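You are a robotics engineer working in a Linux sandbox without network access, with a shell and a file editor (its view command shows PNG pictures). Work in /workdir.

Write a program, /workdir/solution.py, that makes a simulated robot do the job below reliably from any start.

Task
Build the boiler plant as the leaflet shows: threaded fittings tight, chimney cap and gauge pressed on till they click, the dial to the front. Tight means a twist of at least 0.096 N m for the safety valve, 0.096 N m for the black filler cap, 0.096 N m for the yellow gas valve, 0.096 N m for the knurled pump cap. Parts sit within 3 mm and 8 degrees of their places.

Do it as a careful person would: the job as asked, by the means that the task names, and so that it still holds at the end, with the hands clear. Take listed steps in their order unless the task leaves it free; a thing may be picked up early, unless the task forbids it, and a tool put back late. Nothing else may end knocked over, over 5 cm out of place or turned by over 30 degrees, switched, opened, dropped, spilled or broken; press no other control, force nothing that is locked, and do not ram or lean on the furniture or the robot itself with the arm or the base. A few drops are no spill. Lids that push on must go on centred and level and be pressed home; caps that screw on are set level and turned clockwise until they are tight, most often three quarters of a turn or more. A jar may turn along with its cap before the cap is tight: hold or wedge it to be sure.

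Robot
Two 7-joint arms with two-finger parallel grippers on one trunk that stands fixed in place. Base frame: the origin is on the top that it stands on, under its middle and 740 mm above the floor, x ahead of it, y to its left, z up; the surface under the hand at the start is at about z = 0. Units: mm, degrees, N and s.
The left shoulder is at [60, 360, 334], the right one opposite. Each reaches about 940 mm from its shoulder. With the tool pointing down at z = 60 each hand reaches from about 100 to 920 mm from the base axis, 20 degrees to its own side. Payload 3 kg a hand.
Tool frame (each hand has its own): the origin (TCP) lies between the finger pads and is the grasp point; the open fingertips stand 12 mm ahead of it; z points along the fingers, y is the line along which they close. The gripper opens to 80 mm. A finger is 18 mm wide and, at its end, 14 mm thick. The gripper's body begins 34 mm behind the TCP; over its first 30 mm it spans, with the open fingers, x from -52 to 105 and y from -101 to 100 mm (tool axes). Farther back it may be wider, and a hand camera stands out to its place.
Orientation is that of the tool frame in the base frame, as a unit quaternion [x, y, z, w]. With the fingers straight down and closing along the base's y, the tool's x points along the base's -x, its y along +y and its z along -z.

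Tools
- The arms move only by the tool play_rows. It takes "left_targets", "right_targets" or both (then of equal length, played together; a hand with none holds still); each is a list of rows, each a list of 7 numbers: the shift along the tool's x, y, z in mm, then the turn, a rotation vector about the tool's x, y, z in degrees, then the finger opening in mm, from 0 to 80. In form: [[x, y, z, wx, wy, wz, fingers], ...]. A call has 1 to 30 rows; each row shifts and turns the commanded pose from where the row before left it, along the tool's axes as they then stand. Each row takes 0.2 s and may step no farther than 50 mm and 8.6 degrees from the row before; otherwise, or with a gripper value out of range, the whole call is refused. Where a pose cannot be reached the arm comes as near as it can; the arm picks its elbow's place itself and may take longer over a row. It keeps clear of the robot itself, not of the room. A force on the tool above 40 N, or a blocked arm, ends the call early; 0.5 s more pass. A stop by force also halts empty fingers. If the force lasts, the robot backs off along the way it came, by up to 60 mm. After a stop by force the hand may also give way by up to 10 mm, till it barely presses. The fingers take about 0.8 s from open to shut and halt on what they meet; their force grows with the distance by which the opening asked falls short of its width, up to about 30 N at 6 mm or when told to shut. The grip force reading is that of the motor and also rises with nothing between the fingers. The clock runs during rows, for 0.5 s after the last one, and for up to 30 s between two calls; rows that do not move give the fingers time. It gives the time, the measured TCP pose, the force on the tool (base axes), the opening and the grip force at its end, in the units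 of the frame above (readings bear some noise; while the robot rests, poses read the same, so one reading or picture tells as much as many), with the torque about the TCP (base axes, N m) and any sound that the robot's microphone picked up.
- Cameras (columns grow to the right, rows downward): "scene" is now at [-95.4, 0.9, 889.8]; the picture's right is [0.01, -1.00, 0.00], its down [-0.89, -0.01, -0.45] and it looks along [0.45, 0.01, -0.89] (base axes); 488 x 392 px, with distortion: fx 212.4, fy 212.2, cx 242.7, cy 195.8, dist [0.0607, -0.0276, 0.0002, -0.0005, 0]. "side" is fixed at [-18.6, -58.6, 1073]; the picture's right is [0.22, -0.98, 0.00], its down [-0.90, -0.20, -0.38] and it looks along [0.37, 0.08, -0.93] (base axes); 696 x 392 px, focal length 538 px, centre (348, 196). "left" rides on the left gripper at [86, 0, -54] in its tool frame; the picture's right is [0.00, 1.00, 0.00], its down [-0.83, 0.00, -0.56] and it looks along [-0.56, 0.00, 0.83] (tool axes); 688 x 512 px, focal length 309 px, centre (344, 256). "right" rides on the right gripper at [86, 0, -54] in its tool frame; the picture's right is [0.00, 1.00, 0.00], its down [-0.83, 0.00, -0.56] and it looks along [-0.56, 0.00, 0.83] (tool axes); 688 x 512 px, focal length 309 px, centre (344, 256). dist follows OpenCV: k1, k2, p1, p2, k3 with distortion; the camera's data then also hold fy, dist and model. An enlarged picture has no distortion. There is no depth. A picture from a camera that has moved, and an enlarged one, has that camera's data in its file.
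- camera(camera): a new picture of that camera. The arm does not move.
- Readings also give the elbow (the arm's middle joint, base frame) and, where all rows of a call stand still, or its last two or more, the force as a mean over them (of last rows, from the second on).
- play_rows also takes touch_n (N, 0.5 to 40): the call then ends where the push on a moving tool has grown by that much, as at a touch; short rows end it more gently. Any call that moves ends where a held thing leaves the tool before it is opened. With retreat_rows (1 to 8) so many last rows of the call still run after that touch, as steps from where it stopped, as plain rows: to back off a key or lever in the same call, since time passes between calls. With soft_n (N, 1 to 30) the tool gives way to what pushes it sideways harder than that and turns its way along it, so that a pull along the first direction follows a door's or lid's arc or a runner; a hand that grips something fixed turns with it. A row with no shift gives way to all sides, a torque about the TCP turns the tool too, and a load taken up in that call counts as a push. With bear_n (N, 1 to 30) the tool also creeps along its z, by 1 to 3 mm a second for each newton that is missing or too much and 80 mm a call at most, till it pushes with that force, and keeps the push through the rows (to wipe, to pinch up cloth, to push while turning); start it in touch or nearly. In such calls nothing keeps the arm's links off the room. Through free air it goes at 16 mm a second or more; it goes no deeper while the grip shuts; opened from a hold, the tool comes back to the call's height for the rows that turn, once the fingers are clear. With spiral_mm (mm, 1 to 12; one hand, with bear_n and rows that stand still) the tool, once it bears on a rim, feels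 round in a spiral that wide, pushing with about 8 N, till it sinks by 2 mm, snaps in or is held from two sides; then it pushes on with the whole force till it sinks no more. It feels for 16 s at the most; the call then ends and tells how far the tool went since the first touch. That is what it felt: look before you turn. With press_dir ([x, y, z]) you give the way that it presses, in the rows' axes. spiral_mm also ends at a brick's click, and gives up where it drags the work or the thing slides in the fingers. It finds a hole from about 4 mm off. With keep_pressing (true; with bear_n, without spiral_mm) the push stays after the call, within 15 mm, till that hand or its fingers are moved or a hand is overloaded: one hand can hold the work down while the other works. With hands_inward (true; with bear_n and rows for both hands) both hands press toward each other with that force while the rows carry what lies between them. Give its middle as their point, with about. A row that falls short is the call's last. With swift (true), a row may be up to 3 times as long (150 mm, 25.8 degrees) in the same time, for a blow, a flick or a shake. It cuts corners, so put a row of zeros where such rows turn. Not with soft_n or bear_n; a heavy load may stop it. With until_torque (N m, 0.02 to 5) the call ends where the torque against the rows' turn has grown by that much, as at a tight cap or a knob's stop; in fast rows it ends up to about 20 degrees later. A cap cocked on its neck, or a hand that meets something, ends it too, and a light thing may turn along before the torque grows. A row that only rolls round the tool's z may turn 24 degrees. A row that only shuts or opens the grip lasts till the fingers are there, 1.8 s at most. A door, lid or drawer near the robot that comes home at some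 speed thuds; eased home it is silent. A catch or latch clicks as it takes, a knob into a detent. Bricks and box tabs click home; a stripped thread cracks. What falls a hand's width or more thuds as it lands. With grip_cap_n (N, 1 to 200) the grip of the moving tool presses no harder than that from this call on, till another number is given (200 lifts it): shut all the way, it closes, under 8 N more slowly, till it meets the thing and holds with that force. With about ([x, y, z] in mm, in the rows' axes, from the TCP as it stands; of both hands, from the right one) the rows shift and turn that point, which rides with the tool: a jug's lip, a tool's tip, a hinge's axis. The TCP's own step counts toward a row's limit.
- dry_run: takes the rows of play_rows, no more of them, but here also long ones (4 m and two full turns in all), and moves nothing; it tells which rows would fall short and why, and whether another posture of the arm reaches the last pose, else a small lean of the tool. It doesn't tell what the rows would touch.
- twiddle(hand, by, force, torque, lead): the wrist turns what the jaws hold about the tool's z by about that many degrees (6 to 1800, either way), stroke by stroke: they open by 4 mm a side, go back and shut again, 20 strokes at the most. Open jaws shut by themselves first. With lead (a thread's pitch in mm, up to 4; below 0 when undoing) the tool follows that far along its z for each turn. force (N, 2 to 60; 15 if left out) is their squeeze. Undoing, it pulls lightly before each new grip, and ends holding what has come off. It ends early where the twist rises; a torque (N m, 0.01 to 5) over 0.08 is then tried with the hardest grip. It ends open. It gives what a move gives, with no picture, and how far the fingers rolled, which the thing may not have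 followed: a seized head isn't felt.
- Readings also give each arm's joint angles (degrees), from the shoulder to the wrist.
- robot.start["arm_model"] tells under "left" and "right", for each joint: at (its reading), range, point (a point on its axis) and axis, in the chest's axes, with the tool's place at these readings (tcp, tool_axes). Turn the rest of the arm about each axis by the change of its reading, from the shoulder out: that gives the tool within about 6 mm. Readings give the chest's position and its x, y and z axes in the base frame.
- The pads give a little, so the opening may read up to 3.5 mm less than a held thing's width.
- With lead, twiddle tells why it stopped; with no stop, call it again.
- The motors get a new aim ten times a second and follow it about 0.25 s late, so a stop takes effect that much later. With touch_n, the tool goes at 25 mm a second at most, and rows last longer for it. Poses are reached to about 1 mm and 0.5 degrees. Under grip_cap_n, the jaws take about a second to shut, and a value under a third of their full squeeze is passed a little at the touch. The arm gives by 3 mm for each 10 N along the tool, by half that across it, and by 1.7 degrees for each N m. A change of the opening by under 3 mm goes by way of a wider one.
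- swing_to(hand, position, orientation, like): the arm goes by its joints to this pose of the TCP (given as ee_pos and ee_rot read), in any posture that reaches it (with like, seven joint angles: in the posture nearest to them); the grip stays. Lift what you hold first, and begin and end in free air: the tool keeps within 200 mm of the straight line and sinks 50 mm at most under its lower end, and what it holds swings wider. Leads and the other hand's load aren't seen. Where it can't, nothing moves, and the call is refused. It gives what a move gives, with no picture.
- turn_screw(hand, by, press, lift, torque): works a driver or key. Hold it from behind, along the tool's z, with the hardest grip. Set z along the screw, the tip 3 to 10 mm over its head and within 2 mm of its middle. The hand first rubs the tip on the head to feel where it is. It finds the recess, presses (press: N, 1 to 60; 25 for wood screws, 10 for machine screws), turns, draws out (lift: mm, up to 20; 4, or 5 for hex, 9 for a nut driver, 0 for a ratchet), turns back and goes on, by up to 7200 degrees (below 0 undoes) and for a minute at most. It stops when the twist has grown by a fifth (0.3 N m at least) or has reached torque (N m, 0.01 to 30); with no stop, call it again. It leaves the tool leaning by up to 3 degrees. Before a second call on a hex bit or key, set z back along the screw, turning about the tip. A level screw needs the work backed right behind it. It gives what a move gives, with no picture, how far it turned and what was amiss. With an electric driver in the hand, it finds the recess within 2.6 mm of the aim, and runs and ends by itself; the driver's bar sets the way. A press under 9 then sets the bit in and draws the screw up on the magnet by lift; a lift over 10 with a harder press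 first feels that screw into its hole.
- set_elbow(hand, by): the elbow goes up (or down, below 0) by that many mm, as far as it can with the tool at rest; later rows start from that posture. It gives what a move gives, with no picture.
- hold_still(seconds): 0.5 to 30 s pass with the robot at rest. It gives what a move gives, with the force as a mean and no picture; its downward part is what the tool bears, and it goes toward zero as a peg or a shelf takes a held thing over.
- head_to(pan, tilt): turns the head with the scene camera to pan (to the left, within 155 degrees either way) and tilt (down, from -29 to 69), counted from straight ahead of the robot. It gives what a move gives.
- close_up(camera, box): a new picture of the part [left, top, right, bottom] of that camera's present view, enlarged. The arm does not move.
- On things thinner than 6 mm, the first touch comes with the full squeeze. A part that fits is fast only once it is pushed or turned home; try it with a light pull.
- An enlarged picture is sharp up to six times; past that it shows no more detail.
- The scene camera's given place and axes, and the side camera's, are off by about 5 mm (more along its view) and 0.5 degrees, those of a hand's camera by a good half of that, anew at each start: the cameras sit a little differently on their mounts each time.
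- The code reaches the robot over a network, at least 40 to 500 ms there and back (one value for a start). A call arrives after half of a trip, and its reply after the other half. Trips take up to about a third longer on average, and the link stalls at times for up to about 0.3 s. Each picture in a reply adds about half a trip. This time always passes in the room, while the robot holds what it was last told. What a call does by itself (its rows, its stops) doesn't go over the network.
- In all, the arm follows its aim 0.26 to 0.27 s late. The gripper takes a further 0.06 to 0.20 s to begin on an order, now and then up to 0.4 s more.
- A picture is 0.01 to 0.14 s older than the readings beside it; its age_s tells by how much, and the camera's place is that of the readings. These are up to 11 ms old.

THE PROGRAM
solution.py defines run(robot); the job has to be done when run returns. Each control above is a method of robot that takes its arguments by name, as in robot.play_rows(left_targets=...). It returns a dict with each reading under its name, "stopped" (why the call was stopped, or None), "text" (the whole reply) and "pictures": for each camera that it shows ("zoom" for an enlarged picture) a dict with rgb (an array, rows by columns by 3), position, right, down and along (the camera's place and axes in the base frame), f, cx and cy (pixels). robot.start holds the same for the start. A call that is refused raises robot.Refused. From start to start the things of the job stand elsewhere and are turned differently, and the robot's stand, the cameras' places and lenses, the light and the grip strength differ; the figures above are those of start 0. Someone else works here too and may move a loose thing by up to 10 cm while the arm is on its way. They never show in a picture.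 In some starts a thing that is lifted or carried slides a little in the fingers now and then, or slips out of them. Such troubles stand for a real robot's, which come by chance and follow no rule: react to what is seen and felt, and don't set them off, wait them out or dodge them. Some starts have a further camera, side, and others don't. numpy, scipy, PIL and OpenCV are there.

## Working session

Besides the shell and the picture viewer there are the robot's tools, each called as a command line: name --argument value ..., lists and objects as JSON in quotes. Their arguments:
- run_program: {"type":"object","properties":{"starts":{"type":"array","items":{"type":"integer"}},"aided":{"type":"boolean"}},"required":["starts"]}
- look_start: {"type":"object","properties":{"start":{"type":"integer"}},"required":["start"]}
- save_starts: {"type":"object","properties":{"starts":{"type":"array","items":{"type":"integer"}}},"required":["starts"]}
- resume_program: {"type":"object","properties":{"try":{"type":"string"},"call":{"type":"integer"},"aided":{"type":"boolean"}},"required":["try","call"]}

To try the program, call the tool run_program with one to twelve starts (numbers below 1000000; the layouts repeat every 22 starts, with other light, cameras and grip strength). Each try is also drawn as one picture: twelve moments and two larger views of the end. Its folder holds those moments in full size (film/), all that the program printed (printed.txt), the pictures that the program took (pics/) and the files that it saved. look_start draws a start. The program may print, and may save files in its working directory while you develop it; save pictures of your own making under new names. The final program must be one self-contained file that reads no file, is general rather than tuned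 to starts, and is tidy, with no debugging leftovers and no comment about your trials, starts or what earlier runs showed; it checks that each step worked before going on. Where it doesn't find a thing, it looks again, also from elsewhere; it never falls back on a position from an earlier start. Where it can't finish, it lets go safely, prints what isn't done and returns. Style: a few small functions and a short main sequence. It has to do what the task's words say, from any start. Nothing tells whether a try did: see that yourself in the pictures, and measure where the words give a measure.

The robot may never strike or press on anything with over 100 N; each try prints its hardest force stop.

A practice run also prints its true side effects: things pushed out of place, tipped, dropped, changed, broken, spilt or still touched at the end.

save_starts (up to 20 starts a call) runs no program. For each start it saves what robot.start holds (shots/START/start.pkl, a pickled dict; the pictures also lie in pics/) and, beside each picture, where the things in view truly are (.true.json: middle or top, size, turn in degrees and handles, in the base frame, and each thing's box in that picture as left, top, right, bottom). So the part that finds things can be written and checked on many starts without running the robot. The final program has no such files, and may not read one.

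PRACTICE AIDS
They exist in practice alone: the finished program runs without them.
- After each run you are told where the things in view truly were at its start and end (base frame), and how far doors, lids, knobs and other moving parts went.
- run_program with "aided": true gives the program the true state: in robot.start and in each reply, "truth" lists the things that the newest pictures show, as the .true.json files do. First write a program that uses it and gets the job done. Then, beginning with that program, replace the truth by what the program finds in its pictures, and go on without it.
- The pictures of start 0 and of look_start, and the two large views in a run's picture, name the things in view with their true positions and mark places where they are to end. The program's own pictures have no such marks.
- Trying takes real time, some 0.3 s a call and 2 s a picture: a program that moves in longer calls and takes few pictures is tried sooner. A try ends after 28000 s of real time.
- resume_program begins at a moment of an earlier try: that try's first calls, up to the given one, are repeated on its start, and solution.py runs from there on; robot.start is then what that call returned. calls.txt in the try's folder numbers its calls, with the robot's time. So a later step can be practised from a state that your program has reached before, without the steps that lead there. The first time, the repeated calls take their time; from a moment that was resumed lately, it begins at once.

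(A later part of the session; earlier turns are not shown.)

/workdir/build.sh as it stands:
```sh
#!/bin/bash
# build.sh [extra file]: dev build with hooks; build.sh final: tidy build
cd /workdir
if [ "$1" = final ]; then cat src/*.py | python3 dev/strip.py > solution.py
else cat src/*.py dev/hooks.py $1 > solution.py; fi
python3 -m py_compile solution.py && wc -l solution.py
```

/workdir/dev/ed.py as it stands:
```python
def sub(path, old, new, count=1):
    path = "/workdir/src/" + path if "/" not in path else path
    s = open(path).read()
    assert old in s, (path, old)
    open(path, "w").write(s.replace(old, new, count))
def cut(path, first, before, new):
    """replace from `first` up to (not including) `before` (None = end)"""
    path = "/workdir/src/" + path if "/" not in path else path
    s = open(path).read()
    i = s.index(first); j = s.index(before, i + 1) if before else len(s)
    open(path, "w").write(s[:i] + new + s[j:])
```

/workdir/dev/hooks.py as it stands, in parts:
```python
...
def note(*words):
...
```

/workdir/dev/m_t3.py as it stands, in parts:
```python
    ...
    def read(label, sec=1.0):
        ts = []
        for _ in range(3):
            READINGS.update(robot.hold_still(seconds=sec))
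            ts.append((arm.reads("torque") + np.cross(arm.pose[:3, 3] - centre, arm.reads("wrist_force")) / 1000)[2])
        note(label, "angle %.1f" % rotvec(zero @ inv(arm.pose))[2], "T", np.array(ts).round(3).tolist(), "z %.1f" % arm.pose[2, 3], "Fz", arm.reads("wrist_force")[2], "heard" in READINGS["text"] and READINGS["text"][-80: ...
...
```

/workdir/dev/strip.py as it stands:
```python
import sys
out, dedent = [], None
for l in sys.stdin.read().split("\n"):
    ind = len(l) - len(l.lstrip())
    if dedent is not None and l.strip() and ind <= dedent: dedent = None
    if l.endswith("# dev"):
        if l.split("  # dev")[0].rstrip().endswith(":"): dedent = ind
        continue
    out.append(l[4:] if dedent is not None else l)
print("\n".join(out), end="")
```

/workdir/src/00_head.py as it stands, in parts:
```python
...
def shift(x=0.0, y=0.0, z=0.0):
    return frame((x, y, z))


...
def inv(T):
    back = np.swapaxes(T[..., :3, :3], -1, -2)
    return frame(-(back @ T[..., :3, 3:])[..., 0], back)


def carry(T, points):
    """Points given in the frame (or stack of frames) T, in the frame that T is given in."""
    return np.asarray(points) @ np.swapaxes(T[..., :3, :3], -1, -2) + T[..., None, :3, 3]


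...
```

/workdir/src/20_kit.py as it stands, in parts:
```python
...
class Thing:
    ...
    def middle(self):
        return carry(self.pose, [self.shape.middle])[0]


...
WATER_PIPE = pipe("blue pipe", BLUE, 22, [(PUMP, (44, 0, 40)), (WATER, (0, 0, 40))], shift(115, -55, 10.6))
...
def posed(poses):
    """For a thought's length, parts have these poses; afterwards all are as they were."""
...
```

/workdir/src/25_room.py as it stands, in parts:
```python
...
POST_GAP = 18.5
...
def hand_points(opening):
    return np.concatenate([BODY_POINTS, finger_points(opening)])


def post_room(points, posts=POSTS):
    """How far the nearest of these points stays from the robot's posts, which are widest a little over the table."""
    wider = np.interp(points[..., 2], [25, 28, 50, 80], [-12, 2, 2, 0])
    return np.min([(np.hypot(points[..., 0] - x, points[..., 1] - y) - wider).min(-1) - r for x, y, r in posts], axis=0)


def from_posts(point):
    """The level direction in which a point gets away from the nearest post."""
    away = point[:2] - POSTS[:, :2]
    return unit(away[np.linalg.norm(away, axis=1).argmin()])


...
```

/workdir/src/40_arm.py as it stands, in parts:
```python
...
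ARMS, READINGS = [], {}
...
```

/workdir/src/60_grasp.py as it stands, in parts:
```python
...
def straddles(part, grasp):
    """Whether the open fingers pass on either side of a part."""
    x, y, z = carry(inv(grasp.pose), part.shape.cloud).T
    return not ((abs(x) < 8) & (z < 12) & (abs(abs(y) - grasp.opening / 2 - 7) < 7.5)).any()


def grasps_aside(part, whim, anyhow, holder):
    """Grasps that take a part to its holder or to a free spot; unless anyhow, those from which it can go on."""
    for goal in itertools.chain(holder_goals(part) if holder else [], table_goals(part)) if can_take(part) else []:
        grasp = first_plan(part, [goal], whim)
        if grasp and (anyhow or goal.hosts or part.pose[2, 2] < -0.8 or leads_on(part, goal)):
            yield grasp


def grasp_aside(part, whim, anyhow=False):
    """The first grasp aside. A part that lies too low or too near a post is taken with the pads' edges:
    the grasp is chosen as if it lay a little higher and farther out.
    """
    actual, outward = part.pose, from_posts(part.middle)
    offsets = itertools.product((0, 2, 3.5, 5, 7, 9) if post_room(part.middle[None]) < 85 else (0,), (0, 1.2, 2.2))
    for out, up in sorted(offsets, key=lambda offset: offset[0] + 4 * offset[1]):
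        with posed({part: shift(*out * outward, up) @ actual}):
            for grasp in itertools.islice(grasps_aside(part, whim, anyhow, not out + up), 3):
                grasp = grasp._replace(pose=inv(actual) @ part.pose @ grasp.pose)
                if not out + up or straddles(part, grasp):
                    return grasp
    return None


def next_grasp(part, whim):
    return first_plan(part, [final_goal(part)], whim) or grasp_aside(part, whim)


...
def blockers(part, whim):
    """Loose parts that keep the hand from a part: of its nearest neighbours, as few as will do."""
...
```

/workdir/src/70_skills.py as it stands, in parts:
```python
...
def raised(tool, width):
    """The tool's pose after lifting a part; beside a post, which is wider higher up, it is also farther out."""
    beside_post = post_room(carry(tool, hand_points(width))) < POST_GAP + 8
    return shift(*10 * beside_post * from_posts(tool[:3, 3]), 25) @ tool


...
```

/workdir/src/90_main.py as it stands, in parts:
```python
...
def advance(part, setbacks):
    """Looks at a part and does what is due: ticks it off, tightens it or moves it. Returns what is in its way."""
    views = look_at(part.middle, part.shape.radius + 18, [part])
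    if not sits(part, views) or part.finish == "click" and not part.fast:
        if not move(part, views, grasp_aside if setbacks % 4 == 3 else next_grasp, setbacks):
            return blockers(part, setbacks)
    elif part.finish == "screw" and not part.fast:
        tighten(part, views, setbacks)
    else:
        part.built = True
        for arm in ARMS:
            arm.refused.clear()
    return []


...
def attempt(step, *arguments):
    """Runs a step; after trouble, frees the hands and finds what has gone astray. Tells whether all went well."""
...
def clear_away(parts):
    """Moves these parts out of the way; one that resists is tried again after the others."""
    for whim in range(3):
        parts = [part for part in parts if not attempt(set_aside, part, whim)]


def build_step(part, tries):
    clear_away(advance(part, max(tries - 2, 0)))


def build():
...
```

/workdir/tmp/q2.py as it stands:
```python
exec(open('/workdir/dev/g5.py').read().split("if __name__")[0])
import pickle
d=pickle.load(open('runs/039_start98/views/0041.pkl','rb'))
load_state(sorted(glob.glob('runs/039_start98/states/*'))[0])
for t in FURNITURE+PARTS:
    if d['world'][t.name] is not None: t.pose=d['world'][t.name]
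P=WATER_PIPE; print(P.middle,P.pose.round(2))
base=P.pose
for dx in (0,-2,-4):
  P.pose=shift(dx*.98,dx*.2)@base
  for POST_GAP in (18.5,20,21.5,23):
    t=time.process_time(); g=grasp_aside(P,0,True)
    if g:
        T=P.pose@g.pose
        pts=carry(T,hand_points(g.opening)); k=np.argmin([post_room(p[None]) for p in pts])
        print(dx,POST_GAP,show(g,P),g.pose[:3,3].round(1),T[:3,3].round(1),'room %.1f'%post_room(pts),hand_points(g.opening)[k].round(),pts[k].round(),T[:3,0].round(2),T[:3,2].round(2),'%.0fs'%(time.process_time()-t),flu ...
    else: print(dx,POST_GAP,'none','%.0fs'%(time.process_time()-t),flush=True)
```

```bash
cd /workdir && export OMP_NUM_THREADS=1 OPENBLAS_NUM_THREADS=1 && cat > tmp/e1.py <<'E'
exec(open('/workdir/dev/ed.py').read())
cut('src/60_grasp.py','def grasp_aside(','def next_grasp(','''def edge_grasp(part, whim, anyhow, out, up):
    """The first grasp aside that would suit a part if it lay so much farther out and higher, and still takes it."""
    actual = part.pose
    with posed({part: shift(*out * from_posts(part.middle), up) @ actual}):
        for grasp in itertools.islice(grasps_aside(part, whim, anyhow, not out + up), 3):
            grasp = grasp._replace(pose=inv(actual) @ part.pose @ grasp.pose)
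            if not out + up or straddles(part, grasp):
                return grasp
    return None


def grasp_aside(part, whim, anyhow=False):
    """A grasp aside, well clear of the posts if it can be; with the pads' edges where a part lies too low or near."""
    offsets = itertools.product((0, 2, 3.5, 5, 7, 9) if post_room(part.middle[None]) < 85 else (0,), (0, 1.2, 2.2))
    best, most = None, -np.inf
    for out, up in sorted(offsets, key=lambda offset: offset[0] + 4 * offset[1]):
        grasp = edge_grasp(part, whim, anyhow, out, up)
        if grasp and (spare := spare_room(part.pose @ grasp.pose, grasp.opening)) > most:
            best, most = grasp, spare
        if most > 2:
            break
    return best


''')
sub('src/25_room.py','''def from_posts(point):''','''def spare_room(tool, opening):
    """How much farther the hand stays from the posts than the robot needs it to."""
    return post_room(carry(tool, hand_points(opening))) - POST_GAP


def from_posts(point):''')
sub('src/70_skills.py','''    beside_post = post_room(carry(tool, hand_points(width))) < POST_GAP + 8
    return shift(*10 * beside_post * from_posts(tool[:3, 3]), 25) @ tool
''','''    return shift(*10 * (spare_room(tool, width) < 8) * from_posts(tool[:3, 3]), 25) @ tool
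''')
sub('src/90_main.py','''        part.built = True
        for arm in ARMS:
            arm.refused.clear()
''','''        part.built = True
''')
sub('src/90_main.py','''def build_step(part, tries):
''','''def build_step(part, tries):
    for arm in ARMS if tries % 4 == 0 else []:
        arm.refused.clear()
''')
E
python3 tmp/e1.py; sed -i 's/for POST_GAP in (18.5,20,21.5,23)/for POST_GAP in (18.5,)/; s/for dx in (0,-2,-4)/for dx in (1.5,0.7,0,-0.7,-1.4,-2)/' tmp/q2.py; python3 tmp/q2.py; cat dev/g1.py; python3 --version
```

```text
[ 191.64 -333.26    6.39] [[  -0.75   -0.02   -0.67  205.6 ]
 [  -0.67    0.03    0.75 -348.89]
 [   0.      1.     -0.03    7.1 ]
 [   0.      0.      0.      1.  ]]
1.5 18.5 table 15.4 l w12/28 lean25/25 [-10.3  11.2  34.2] [ 191.7 -315.9   17.1] room 21.5 [-53. -17. -41.] [ 156. -322.   76.] [ 0.68  0.59 -0.43] [-0.3  -0.31 -0.9 ] 9s
0.7 18.5 table 15.4 l w12/28 lean25/25 [-10.3  11.2  34.2] [ 191.  -316.1   17.1] room 20.7 [-53. -17. -41.] [ 156. -322.   76.] [ 0.68  0.59 -0.43] [-0.3  -0.31 -0.9 ] 7s
0 18.5 table 14.5 l w12/28 lean25/25 [-11.6  12.2  33.4] [ 191.7 -315.9   18.1] room 21.6 [-53. -17. -41.] [ 156. -322.   77.] [ 0.68  0.59 -0.43] [-0.3  -0.31 -0.9 ] 18s
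-0.7 18.5 table 14.5 l w12/28 lean25/25 [-11.6  12.2  33.4] [ 191.1 -316.1   18.1] room 20.9 [-53. -17. -41.] [ 156. -322.   77.] [ 0.68  0.59 -0.43] [-0.3  -0.31 -0.9 ] 12s
-1.4 18.5 table 14.5 l w12/28 lean25/25 [-11.6  12.2  33.4] [ 190.4 -316.2   18.1] room 20.2 [-53. -17. -41.] [ 155. -322.   77.] [ 0.68  0.59 -0.43] [-0.3  -0.31 -0.9 ] 19s
-2 18.5 table 15.6 l w12/28 lean25/25 [-11.6  12.2  33.4] [ 189.8 -316.3   18.1] room 19.6 [-53. -17. -41.] [ 154. -322.   77.] [ 0.68  0.59 -0.43] [-0.3  -0.31 -0.9 ] 16s
# kinematic rehearsal of the build on surveyed layouts
exec(open('/workdir/dev/lib.py').read())
boot(0); QUIET=True
LOG=[]
def look_at(*a,**k): return []
def check_plant(): pass
def checkpoint(p): pass
def sits(part,views): return all(h is PLATE or h.built for h in part.hosts) and apart(frame(part.pose[:3,3]),frame(part.place[:3,3]))[0]<6 and part.pose[2,2]>.99
def show(g,part):
    W=g.pose; T=part.pose@W; kind='T' if not g.goal.hosts else 'H' if g.goal.hosts==[RACK] else ''
    return '%s%s:%.0f%s'%(part.name.replace(' ','_'),kind and '>'+kind,g.cost,g.arm.side[0])
def move(part,views,choose_grasp,whim):
    g=None
    for more in range(0,8,3):
        g=choose_grasp(part,whim+more//3)
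        break
    if not g: LOG.append('NOGRASP-'+part.name.replace(' ','_')); return None
    if g.cost>10 or g.goal.hosts!=part.hosts: LOG.append(show(g,part))
    tw,_=stance(g.arm,part,inv(g.pose),g.width,g.goal,Relief([part]))
    part.pose=g.goal.pose()@tw
    part.fast=part.finish=='click' and g.goal.hosts==part.hosts
    MOVES[0]+=1
    return g
def tighten(part,views,whim):
    g=turning_grasp(part,whim)
    if not g: LOG.append('NOTURN-'+part.name); raise Trouble('x')
    LOG.append('(%s %d/%.0f)'%(part.name[:3],g.stroke,g.cost)); part.fast=True; part.pose=part.place
for n in map(int,sys.argv[1:]):
    load_state(f'data/state{n}.pkl'); LOG.clear(); MOVES=[0]; t=time.process_time()
    try: build()
    except Trouble as e: LOG.append('FAILED '+str(e))
    out=[k+('x%d'%len(list(g)) if 0 else '') for k,g in itertools.groupby(LOG)]
    print(n,'moves',MOVES[0],'cpu %.0f'%(time.process_time()-t),' '.join(out),flush=True)
Python 3.13.15
```

```bash
cd /workdir && export OMP_NUM_THREADS=1 OPENBLAS_NUM_THREADS=1 && cat > dev/m_t5.py <<'E'


def build():
    def next_grasp_(part, whim):
        return grasp_aside(part, whim, True)
    globals()["next_grasp"] = next_grasp_
    for k in range(6):
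        note("ROUND", k)
        if k % 4 == 0:
            for arm in ARMS:
                arm.refused.clear()
        if attempt(set_aside, WATER_PIPE, 0):
            break
        b = blockers(WATER_PIPE, 0)
        note("BLOCKERS", [p.name for p in b])
        clear_away(b)
E
./build.sh dev/m_t5.py; (nice -n 15 python3 dev/g1.py 0 1 2 3 4 5 6 7 8 9 10 11 12 13 14 15 16 17 18 19 > tmp/g1_040.txt 2>&1 &)
```

```text
2182 solution.py
```

run_program --starts '[10,32,54,76,98,120]'

```text
start 10: the program ran to its end; ended at 461 s after 199 calls; force stops 0; side effects: none; picture: runs/040_start10/film.png
truly, at the start (base frame, mm): boiler bedplate middle [380.0, 50.0, 7.0], turned -90.0 degrees; ceramic burner middle [328.0, 381.0, 34.0], turned -78.0 degrees; boiler saddle middle [201.0, 404.0, 33.0], turned 41.0 degrees; boiler saddle middle [203.0, 319.0, 31.0], turned -105.0 degrees; copper boiler middle [479.0, 372.0, 47.0], turned -78.0 degrees; steam dome middle [347.0, -413.0, 15.0], turned -23.0 degrees; black chimney middle [311.0, 218.0, 40.0], turned 59.0 degrees; red gas tank middle [150.0, 88.0, 31.0], turned 177.0 degrees; blue water tank middle [209.0, 167.0, 24.0], turned -146.0 degrees; hand pump middle [405.0, 402.0, 34.0], turned -78.0 degrees; wing valve middle [231.0, -5.0, 10.0], turned -52.0 degrees; pump ram middle [418.0, -415.0, 24.0], turned -19.0 degrees; yellow gas pipe middle [444.0, -206.0, 31.0], turned 98.0 degrees; white feed pipe middle [181.0, -262.0, 21.0], turned -86.0 degrees; blue water pipe middle [192.0, -333.0, 7.0], turned -138.0 degrees; safety valve middle [363.0, 70.0, 30.0], turned 137.0 degrees
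truly, at the end (base frame, mm): boiler bedplate middle [380.0, 50.0, 7.0], turned -90.0 degrees; ceramic burner middle [328.0, 381.0, 34.0], turned -78.0 degrees; boiler saddle middle [201.0, 404.0, 33.0], turned 41.0 degrees; boiler saddle middle [203.0, 319.0, 31.0], turned -105.0 degrees; copper boiler middle [479.0, 372.0, 47.0], turned -78.0 degrees; steam dome middle [347.0, -413.0, 15.0], turned -23.0 degrees; black chimney middle [311.0, 218.0, 40.0], turned 59.0 degrees; red gas tank middle [150.0, 88.0, 31.0], turned 177.0 degrees; blue water tank middle [209.0, 167.0, 24.0], turned -146.0 degrees; hand pump middle [405.0, 402.0, 34.0], turned -78.0 degrees; wing valve middle [231.0, -5.0, 10.0], turned -52.0 degrees; pump ram middle [418.0, -415.0, 24.0], turned -19.0 degrees; yellow gas pipe middle [447.0, -205.0, 31.0], turned 98.0 degrees; white feed pipe middle [479.0, -172.0, 32.0], turned 102.0 degrees; blue water pipe middle [352.0, -177.0, 17.0], turned -135.0 degrees; safety valve middle [363.0, 70.0, 30.0], turned 137.0 degrees
Not done: left saddle, right saddle, burner, boiler, filler cap, safety valve, chimney, dome, gauge, chimney cap, pump, water tank, gas tank, wing valve, pump cap, gas valve, pump ram, yellow pipe, white pipe, blue pipe

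start 32: the program ran to its end; ended at 426 s after 193 calls; force stops 0; side effects: none; picture: runs/040_start32/film.png
truly, at the start (base frame, mm): boiler bedplate middle [380.0, 50.0, 7.0], turned -90.0 degrees; ceramic burner middle [328.0, 381.0, 34.0], turned -78.0 degrees; boiler saddle middle [201.0, 404.0, 33.0], turned 41.0 degrees; boiler saddle middle [203.0, 319.0, 31.0], turned -105.0 degrees; copper boiler middle [479.0, 372.0, 47.0], turned -78.0 degrees; steam dome middle [347.0, -413.0, 15.0], turned -23.0 degrees; black chimney middle [311.0, 218.0, 40.0], turned 59.0 degrees; red gas tank middle [150.0, 88.0, 31.0], turned 177.0 degrees; blue water tank middle [209.0, 167.0, 24.0], turned -146.0 degrees; hand pump middle [405.0, 402.0, 34.0], turned -78.0 degrees; wing valve middle [231.0, -5.0, 10.0], turned -52.0 degrees; pump ram middle [418.0, -415.0, 24.0], turned -19.0 degrees; yellow gas pipe middle [444.0, -206.0, 31.0], turned 98.0 degrees; white feed pipe middle [181.0, -263.0, 21.0], turned -86.0 degrees; blue water pipe middle [192.0, -334.0, 7.0], turned -138.0 degrees; safety valve middle [363.0, 70.0, 30.0], turned 137.0 degrees
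truly, at the end (base frame, mm): boiler bedplate middle [380.0, 50.0, 7.0], turned -90.0 degrees; ceramic burner middle [328.0, 381.0, 34.0], turned -78.0 degrees; boiler saddle middle [201.0, 404.0, 33.0], turned 41.0 degrees; boiler saddle middle [203.0, 319.0, 31.0], turned -105.0 degrees; copper boiler middle [479.0, 372.0, 47.0], turned -78.0 degrees; steam dome middle [347.0, -413.0, 15.0], turned -23.0 degrees; black chimney middle [311.0, 218.0, 40.0], turned 59.0 degrees; red gas tank middle [150.0, 88.0, 31.0], turned 177.0 degrees; blue water tank middle [209.0, 167.0, 24.0], turned -146.0 degrees; hand pump middle [405.0, 402.0, 34.0], turned -78.0 degrees; wing valve middle [231.0, -5.0, 10.0], turned -52.0 degrees; pump ram middle [418.0, -415.0, 24.0], turned -19.0 degrees; yellow gas pipe middle [445.0, -206.0, 31.0], turned 98.0 degrees; white feed pipe middle [477.0, -172.0, 32.0], turned 102.0 degrees; blue water pipe middle [195.0, -345.0, 7.0], turned -124.0 degrees; safety valve middle [363.0, 70.0, 30.0], turned 137.0 degrees
Not done: left saddle, right saddle, burner, boiler, filler cap, safety valve, chimney, dome, gauge, chimney cap, pump, water tank, gas tank, wing valve, pump cap, gas valve, pump ram, yellow pipe, white pipe, blue pipe

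start 54: the program ran to its end; ended at 1107 s after 553 calls; force stops 0; side effects: none; picture: runs/040_start54/film.png
truly, at the start (base frame, mm): boiler bedplate middle [380.0, 50.0, 7.0], turned -90.0 degrees; ceramic burner middle [328.0, 381.0, 34.0], turned -78.0 degrees; boiler saddle middle [201.0, 404.0, 33.0], turned 41.0 degrees; boiler saddle middle [203.0, 319.0, 31.0], turned -105.0 degrees; copper boiler middle [479.0, 372.0, 47.0], turned -78.0 degrees; steam dome middle [347.0, -413.0, 15.0], turned -23.0 degrees; black chimney middle [311.0, 218.0, 40.0], turned 59.0 degrees; red gas tank middle [150.0, 88.0, 31.0], turned 177.0 degrees; blue water tank middle [209.0, 167.0, 24.0], turned -146.0 degrees; hand pump middle [405.0, 402.0, 34.0], turned -78.0 degrees; wing valve middle [231.0, -5.0, 10.0], turned -52.0 degrees; pump ram middle [418.0, -415.0, 24.0], turned -19.0 degrees; yellow gas pipe middle [444.0, -206.0, 31.0], turned 98.0 degrees; white feed pipe middle [181.0, -263.0, 21.0], turned -86.0 degrees; blue water pipe middle [192.0, -334.0, 7.0], turned -138.0 degrees; safety valve middle [363.0, 70.0, 30.0], turned 137.0 degrees
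truly, at the end (base frame, mm): boiler bedplate middle [380.0, 50.0, 7.0], turned -90.0 degrees; ceramic burner middle [328.0, 381.0, 34.0], turned -78.0 degrees; boiler saddle middle [201.0, 404.0, 33.0], turned 41.0 degrees; boiler saddle middle [203.0, 319.0, 31.0], turned -105.0 degrees; copper boiler middle [479.0, 372.0, 47.0], turned -78.0 degrees; steam dome middle [347.0, -413.0, 15.0], turned -23.0 degrees; black chimney middle [311.0, 218.0, 40.0], turned 59.0 degrees; red gas tank middle [150.0, 88.0, 31.0], turned 177.0 degrees; blue water tank middle [209.0, 167.0, 24.0], turned -146.0 degrees; hand pump middle [405.0, 402.0, 34.0], turned -78.0 degrees; wing valve middle [231.0, -5.0, 10.0], turned -52.0 degrees; pump ram middle [418.0, -415.0, 24.0], turned -19.0 degrees; yellow gas pipe middle [446.0, -205.0, 31.0], turned 98.0 degrees; white feed pipe middle [478.0, -172.0, 32.0], turned 102.0 degrees; blue water pipe middle [196.0, -372.0, 7.0], turned -115.0 degrees; safety valve middle [363.0, 70.0, 30.0], turned 137.0 degrees
Not done: left saddle, right saddle, burner, boiler, filler cap, safety valve, chimney, dome, gauge, chimney cap, pump, water tank, gas tank, wing valve, pump cap, gas valve, pump ram, yellow pipe, white pipe, blue pipe

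start 76: the program ran to its end; ended at 311 s after 141 calls; force stops 0; side effects: none; picture: runs/040_start76/film.png
truly, at the start (base frame, mm): boiler bedplate middle [380.0, 50.0, 7.0], turned -90.0 degrees; ceramic burner middle [328.0, 381.0, 34.0], turned -78.0 degrees; boiler saddle middle [201.0, 404.0, 33.0], turned 41.0 degrees; boiler saddle middle [203.0, 319.0, 31.0], turned -105.0 degrees; copper boiler middle [479.0, 372.0, 47.0], turned -78.0 degrees; steam dome middle [347.0, -413.0, 15.0], turned -23.0 degrees; black chimney middle [311.0, 218.0, 40.0], turned 59.0 degrees; red gas tank middle [150.0, 88.0, 31.0], turned 177.0 degrees; blue water tank middle [209.0, 167.0, 24.0], turned -146.0 degrees; hand pump middle [405.0, 402.0, 34.0], turned -78.0 degrees; wing valve middle [231.0, -5.0, 10.0], turned -52.0 degrees; pump ram middle [418.0, -415.0, 24.0], turned -19.0 degrees; yellow gas pipe middle [444.0, -206.0, 31.0], turned 98.0 degrees; white feed pipe middle [181.0, -262.0, 21.0], turned -86.0 degrees; blue water pipe middle [192.0, -333.0, 7.0], turned -138.0 degrees; safety valve middle [363.0, 70.0, 30.0], turned 137.0 degrees
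truly, at the end (base frame, mm): boiler bedplate middle [380.0, 50.0, 7.0], turned -90.0 degrees; ceramic burner middle [328.0, 381.0, 34.0], turned -78.0 degrees; boiler saddle middle [201.0, 404.0, 33.0], turned 41.0 degrees; boiler saddle middle [203.0, 319.0, 31.0], turned -105.0 degrees; copper boiler middle [479.0, 372.0, 47.0], turned -78.0 degrees; steam dome middle [347.0, -413.0, 15.0], turned -23.0 degrees; black chimney middle [311.0, 218.0, 40.0], turned 59.0 degrees; red gas tank middle [150.0, 88.0, 31.0], turned 177.0 degrees; blue water tank middle [209.0, 167.0, 24.0], turned -146.0 degrees; hand pump middle [405.0, 402.0, 34.0], turned -78.0 degrees; wing valve middle [231.0, -5.0, 10.0], turned -52.0 degrees; pump ram middle [418.0, -415.0, 24.0], turned -19.0 degrees; yellow gas pipe middle [447.0, -205.0, 31.0], turned 98.0 degrees; white feed pipe middle [479.0, -171.0, 32.0], turned 102.0 degrees; blue water pipe middle [229.0, -73.0, 7.0], turned 135.0 degrees; safety valve middle [363.0, 70.0, 30.0], turned 137.0 degrees
Not done: left saddle, right saddle, burner, boiler, filler cap, safety valve, chimney, dome, gauge, chimney cap, pump, water tank, gas tank, wing valve, pump cap, gas valve, pump ram, yellow pipe, white pipe, blue pipe

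start 98: the program ran to its end; ended at 351 s after 140 calls; force stops 0; side effects: none; picture: runs/040_start98/film.png
truly, at the start (base frame, mm): boiler bedplate middle [380.0, 50.0, 7.0], turned -90.0 degrees; ceramic burner middle [328.0, 381.0, 34.0], turned -78.0 degrees; boiler saddle middle [201.0, 404.0, 33.0], turned 41.0 degrees; boiler saddle middle [203.0, 319.0, 31.0], turned -105.0 degrees; copper boiler middle [479.0, 372.0, 47.0], turned -78.0 degrees; steam dome middle [347.0, -413.0, 15.0], turned -23.0 degrees; black chimney middle [311.0, 218.0, 40.0], turned 59.0 degrees; red gas tank middle [150.0, 88.0, 31.0], turned 177.0 degrees; blue water tank middle [209.0, 167.0, 24.0], turned -146.0 degrees; hand pump middle [405.0, 402.0, 34.0], turned -78.0 degrees; wing valve middle [231.0, -5.0, 10.0], turned -52.0 degrees; pump ram middle [418.0, -415.0, 24.0], turned -19.0 degrees; yellow gas pipe middle [444.0, -206.0, 31.0], turned 98.0 degrees; white feed pipe middle [181.0, -262.0, 21.0], turned -86.0 degrees; blue water pipe middle [192.0, -333.0, 7.0], turned -138.0 degrees; safety valve middle [363.0, 70.0, 30.0], turned 137.0 degrees
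truly, at the end (base frame, mm): boiler bedplate middle [380.0, 50.0, 7.0], turned -90.0 degrees; ceramic burner middle [328.0, 381.0, 34.0], turned -78.0 degrees; boiler saddle middle [201.0, 404.0, 33.0], turned 41.0 degrees; boiler saddle middle [203.0, 319.0, 31.0], turned -105.0 degrees; copper boiler middle [479.0, 372.0, 47.0], turned -78.0 degrees; steam dome middle [347.0, -413.0, 15.0], turned -23.0 degrees; black chimney middle [311.0, 218.0, 40.0], turned 59.0 degrees; red gas tank middle [150.0, 88.0, 31.0], turned 177.0 degrees; blue water tank middle [209.0, 167.0, 24.0], turned -146.0 degrees; hand pump middle [405.0, 402.0, 34.0], turned -78.0 degrees; wing valve middle [231.0, -5.0, 10.0], turned -52.0 degrees; pump ram middle [418.0, -415.0, 24.0], turned -19.0 degrees; yellow gas pipe middle [447.0, -205.0, 31.0], turned 98.0 degrees; white feed pipe middle [478.0, -171.0, 32.0], turned 102.0 degrees; blue water pipe middle [353.0, -175.0, 17.0], turned -136.0 degrees; safety valve middle [363.0, 70.0, 30.0], turned 137.0 degrees
Not done: left saddle, right saddle, burner, boiler, filler cap, safety valve, chimney, dome, gauge, chimney cap, pump, water tank, gas tank, wing valve, pump cap, gas valve, pump ram, yellow pipe, white pipe, blue pipe

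start 120: the program ran to its end; ended at 295 s after 143 calls; force stops 0; side effects: none; picture: runs/040_start120/film.png
truly, at the start (base frame, mm): boiler bedplate middle [380.0, 50.0, 7.0], turned -90.0 degrees; ceramic burner middle [328.0, 381.0, 34.0], turned -78.0 degrees; boiler saddle middle [201.0, 404.0, 33.0], turned 41.0 degrees; boiler saddle middle [203.0, 319.0, 31.0], turned -105.0 degrees; copper boiler middle [479.0, 372.0, 47.0], turned -78.0 degrees; steam dome middle [347.0, -413.0, 15.0], turned -23.0 degrees; black chimney middle [311.0, 218.0, 40.0], turned 59.0 degrees; red gas tank middle [150.0, 88.0, 31.0], turned 177.0 degrees; blue water tank middle [209.0, 167.0, 24.0], turned -146.0 degrees; hand pump middle [405.0, 402.0, 34.0], turned -78.0 degrees; wing valve middle [231.0, -5.0, 10.0], turned -52.0 degrees; pump ram middle [418.0, -415.0, 24.0], turned -19.0 degrees; yellow gas pipe middle [444.0, -206.0, 31.0], turned 98.0 degrees; white feed pipe middle [181.0, -263.0, 21.0], turned -86.0 degrees; blue water pipe middle [192.0, -334.0, 7.0], turned -138.0 degrees; safety valve middle [363.0, 70.0, 30.0], turned 137.0 degrees
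truly, at the end (base frame, mm): boiler bedplate middle [380.0, 50.0, 7.0], turned -90.0 degrees; ceramic burner middle [328.0, 381.0, 34.0], turned -78.0 degrees; boiler saddle middle [201.0, 404.0, 33.0], turned 41.0 degrees; boiler saddle middle [203.0, 319.0, 31.0], turned -105.0 degrees; copper boiler middle [479.0, 372.0, 47.0], turned -78.0 degrees; steam dome middle [347.0, -413.0, 15.0], turned -23.0 degrees; black chimney middle [311.0, 218.0, 40.0], turned 59.0 degrees; red gas tank middle [150.0, 88.0, 31.0], turned 177.0 degrees; blue water tank middle [209.0, 167.0, 24.0], turned -146.0 degrees; hand pump middle [405.0, 402.0, 34.0], turned -78.0 degrees; wing valve middle [231.0, -5.0, 10.0], turned -52.0 degrees; pump ram middle [418.0, -415.0, 24.0], turned -19.0 degrees; yellow gas pipe middle [446.0, -205.0, 31.0], turned 98.0 degrees; white feed pipe middle [478.0, -172.0, 32.0], turned 103.0 degrees; blue water pipe middle [230.0, -73.0, 7.0], turned 134.0 degrees; safety valve middle [363.0, 70.0, 30.0], turned 137.0 degrees
Not done: left saddle, right saddle, burner, boiler, filler cap, safety valve, chimney, dome, gauge, chimney cap, pump, water tank, gas tank, wing valve, pump cap, gas valve, pump ram, yellow pipe, white pipe, blue pipe
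```

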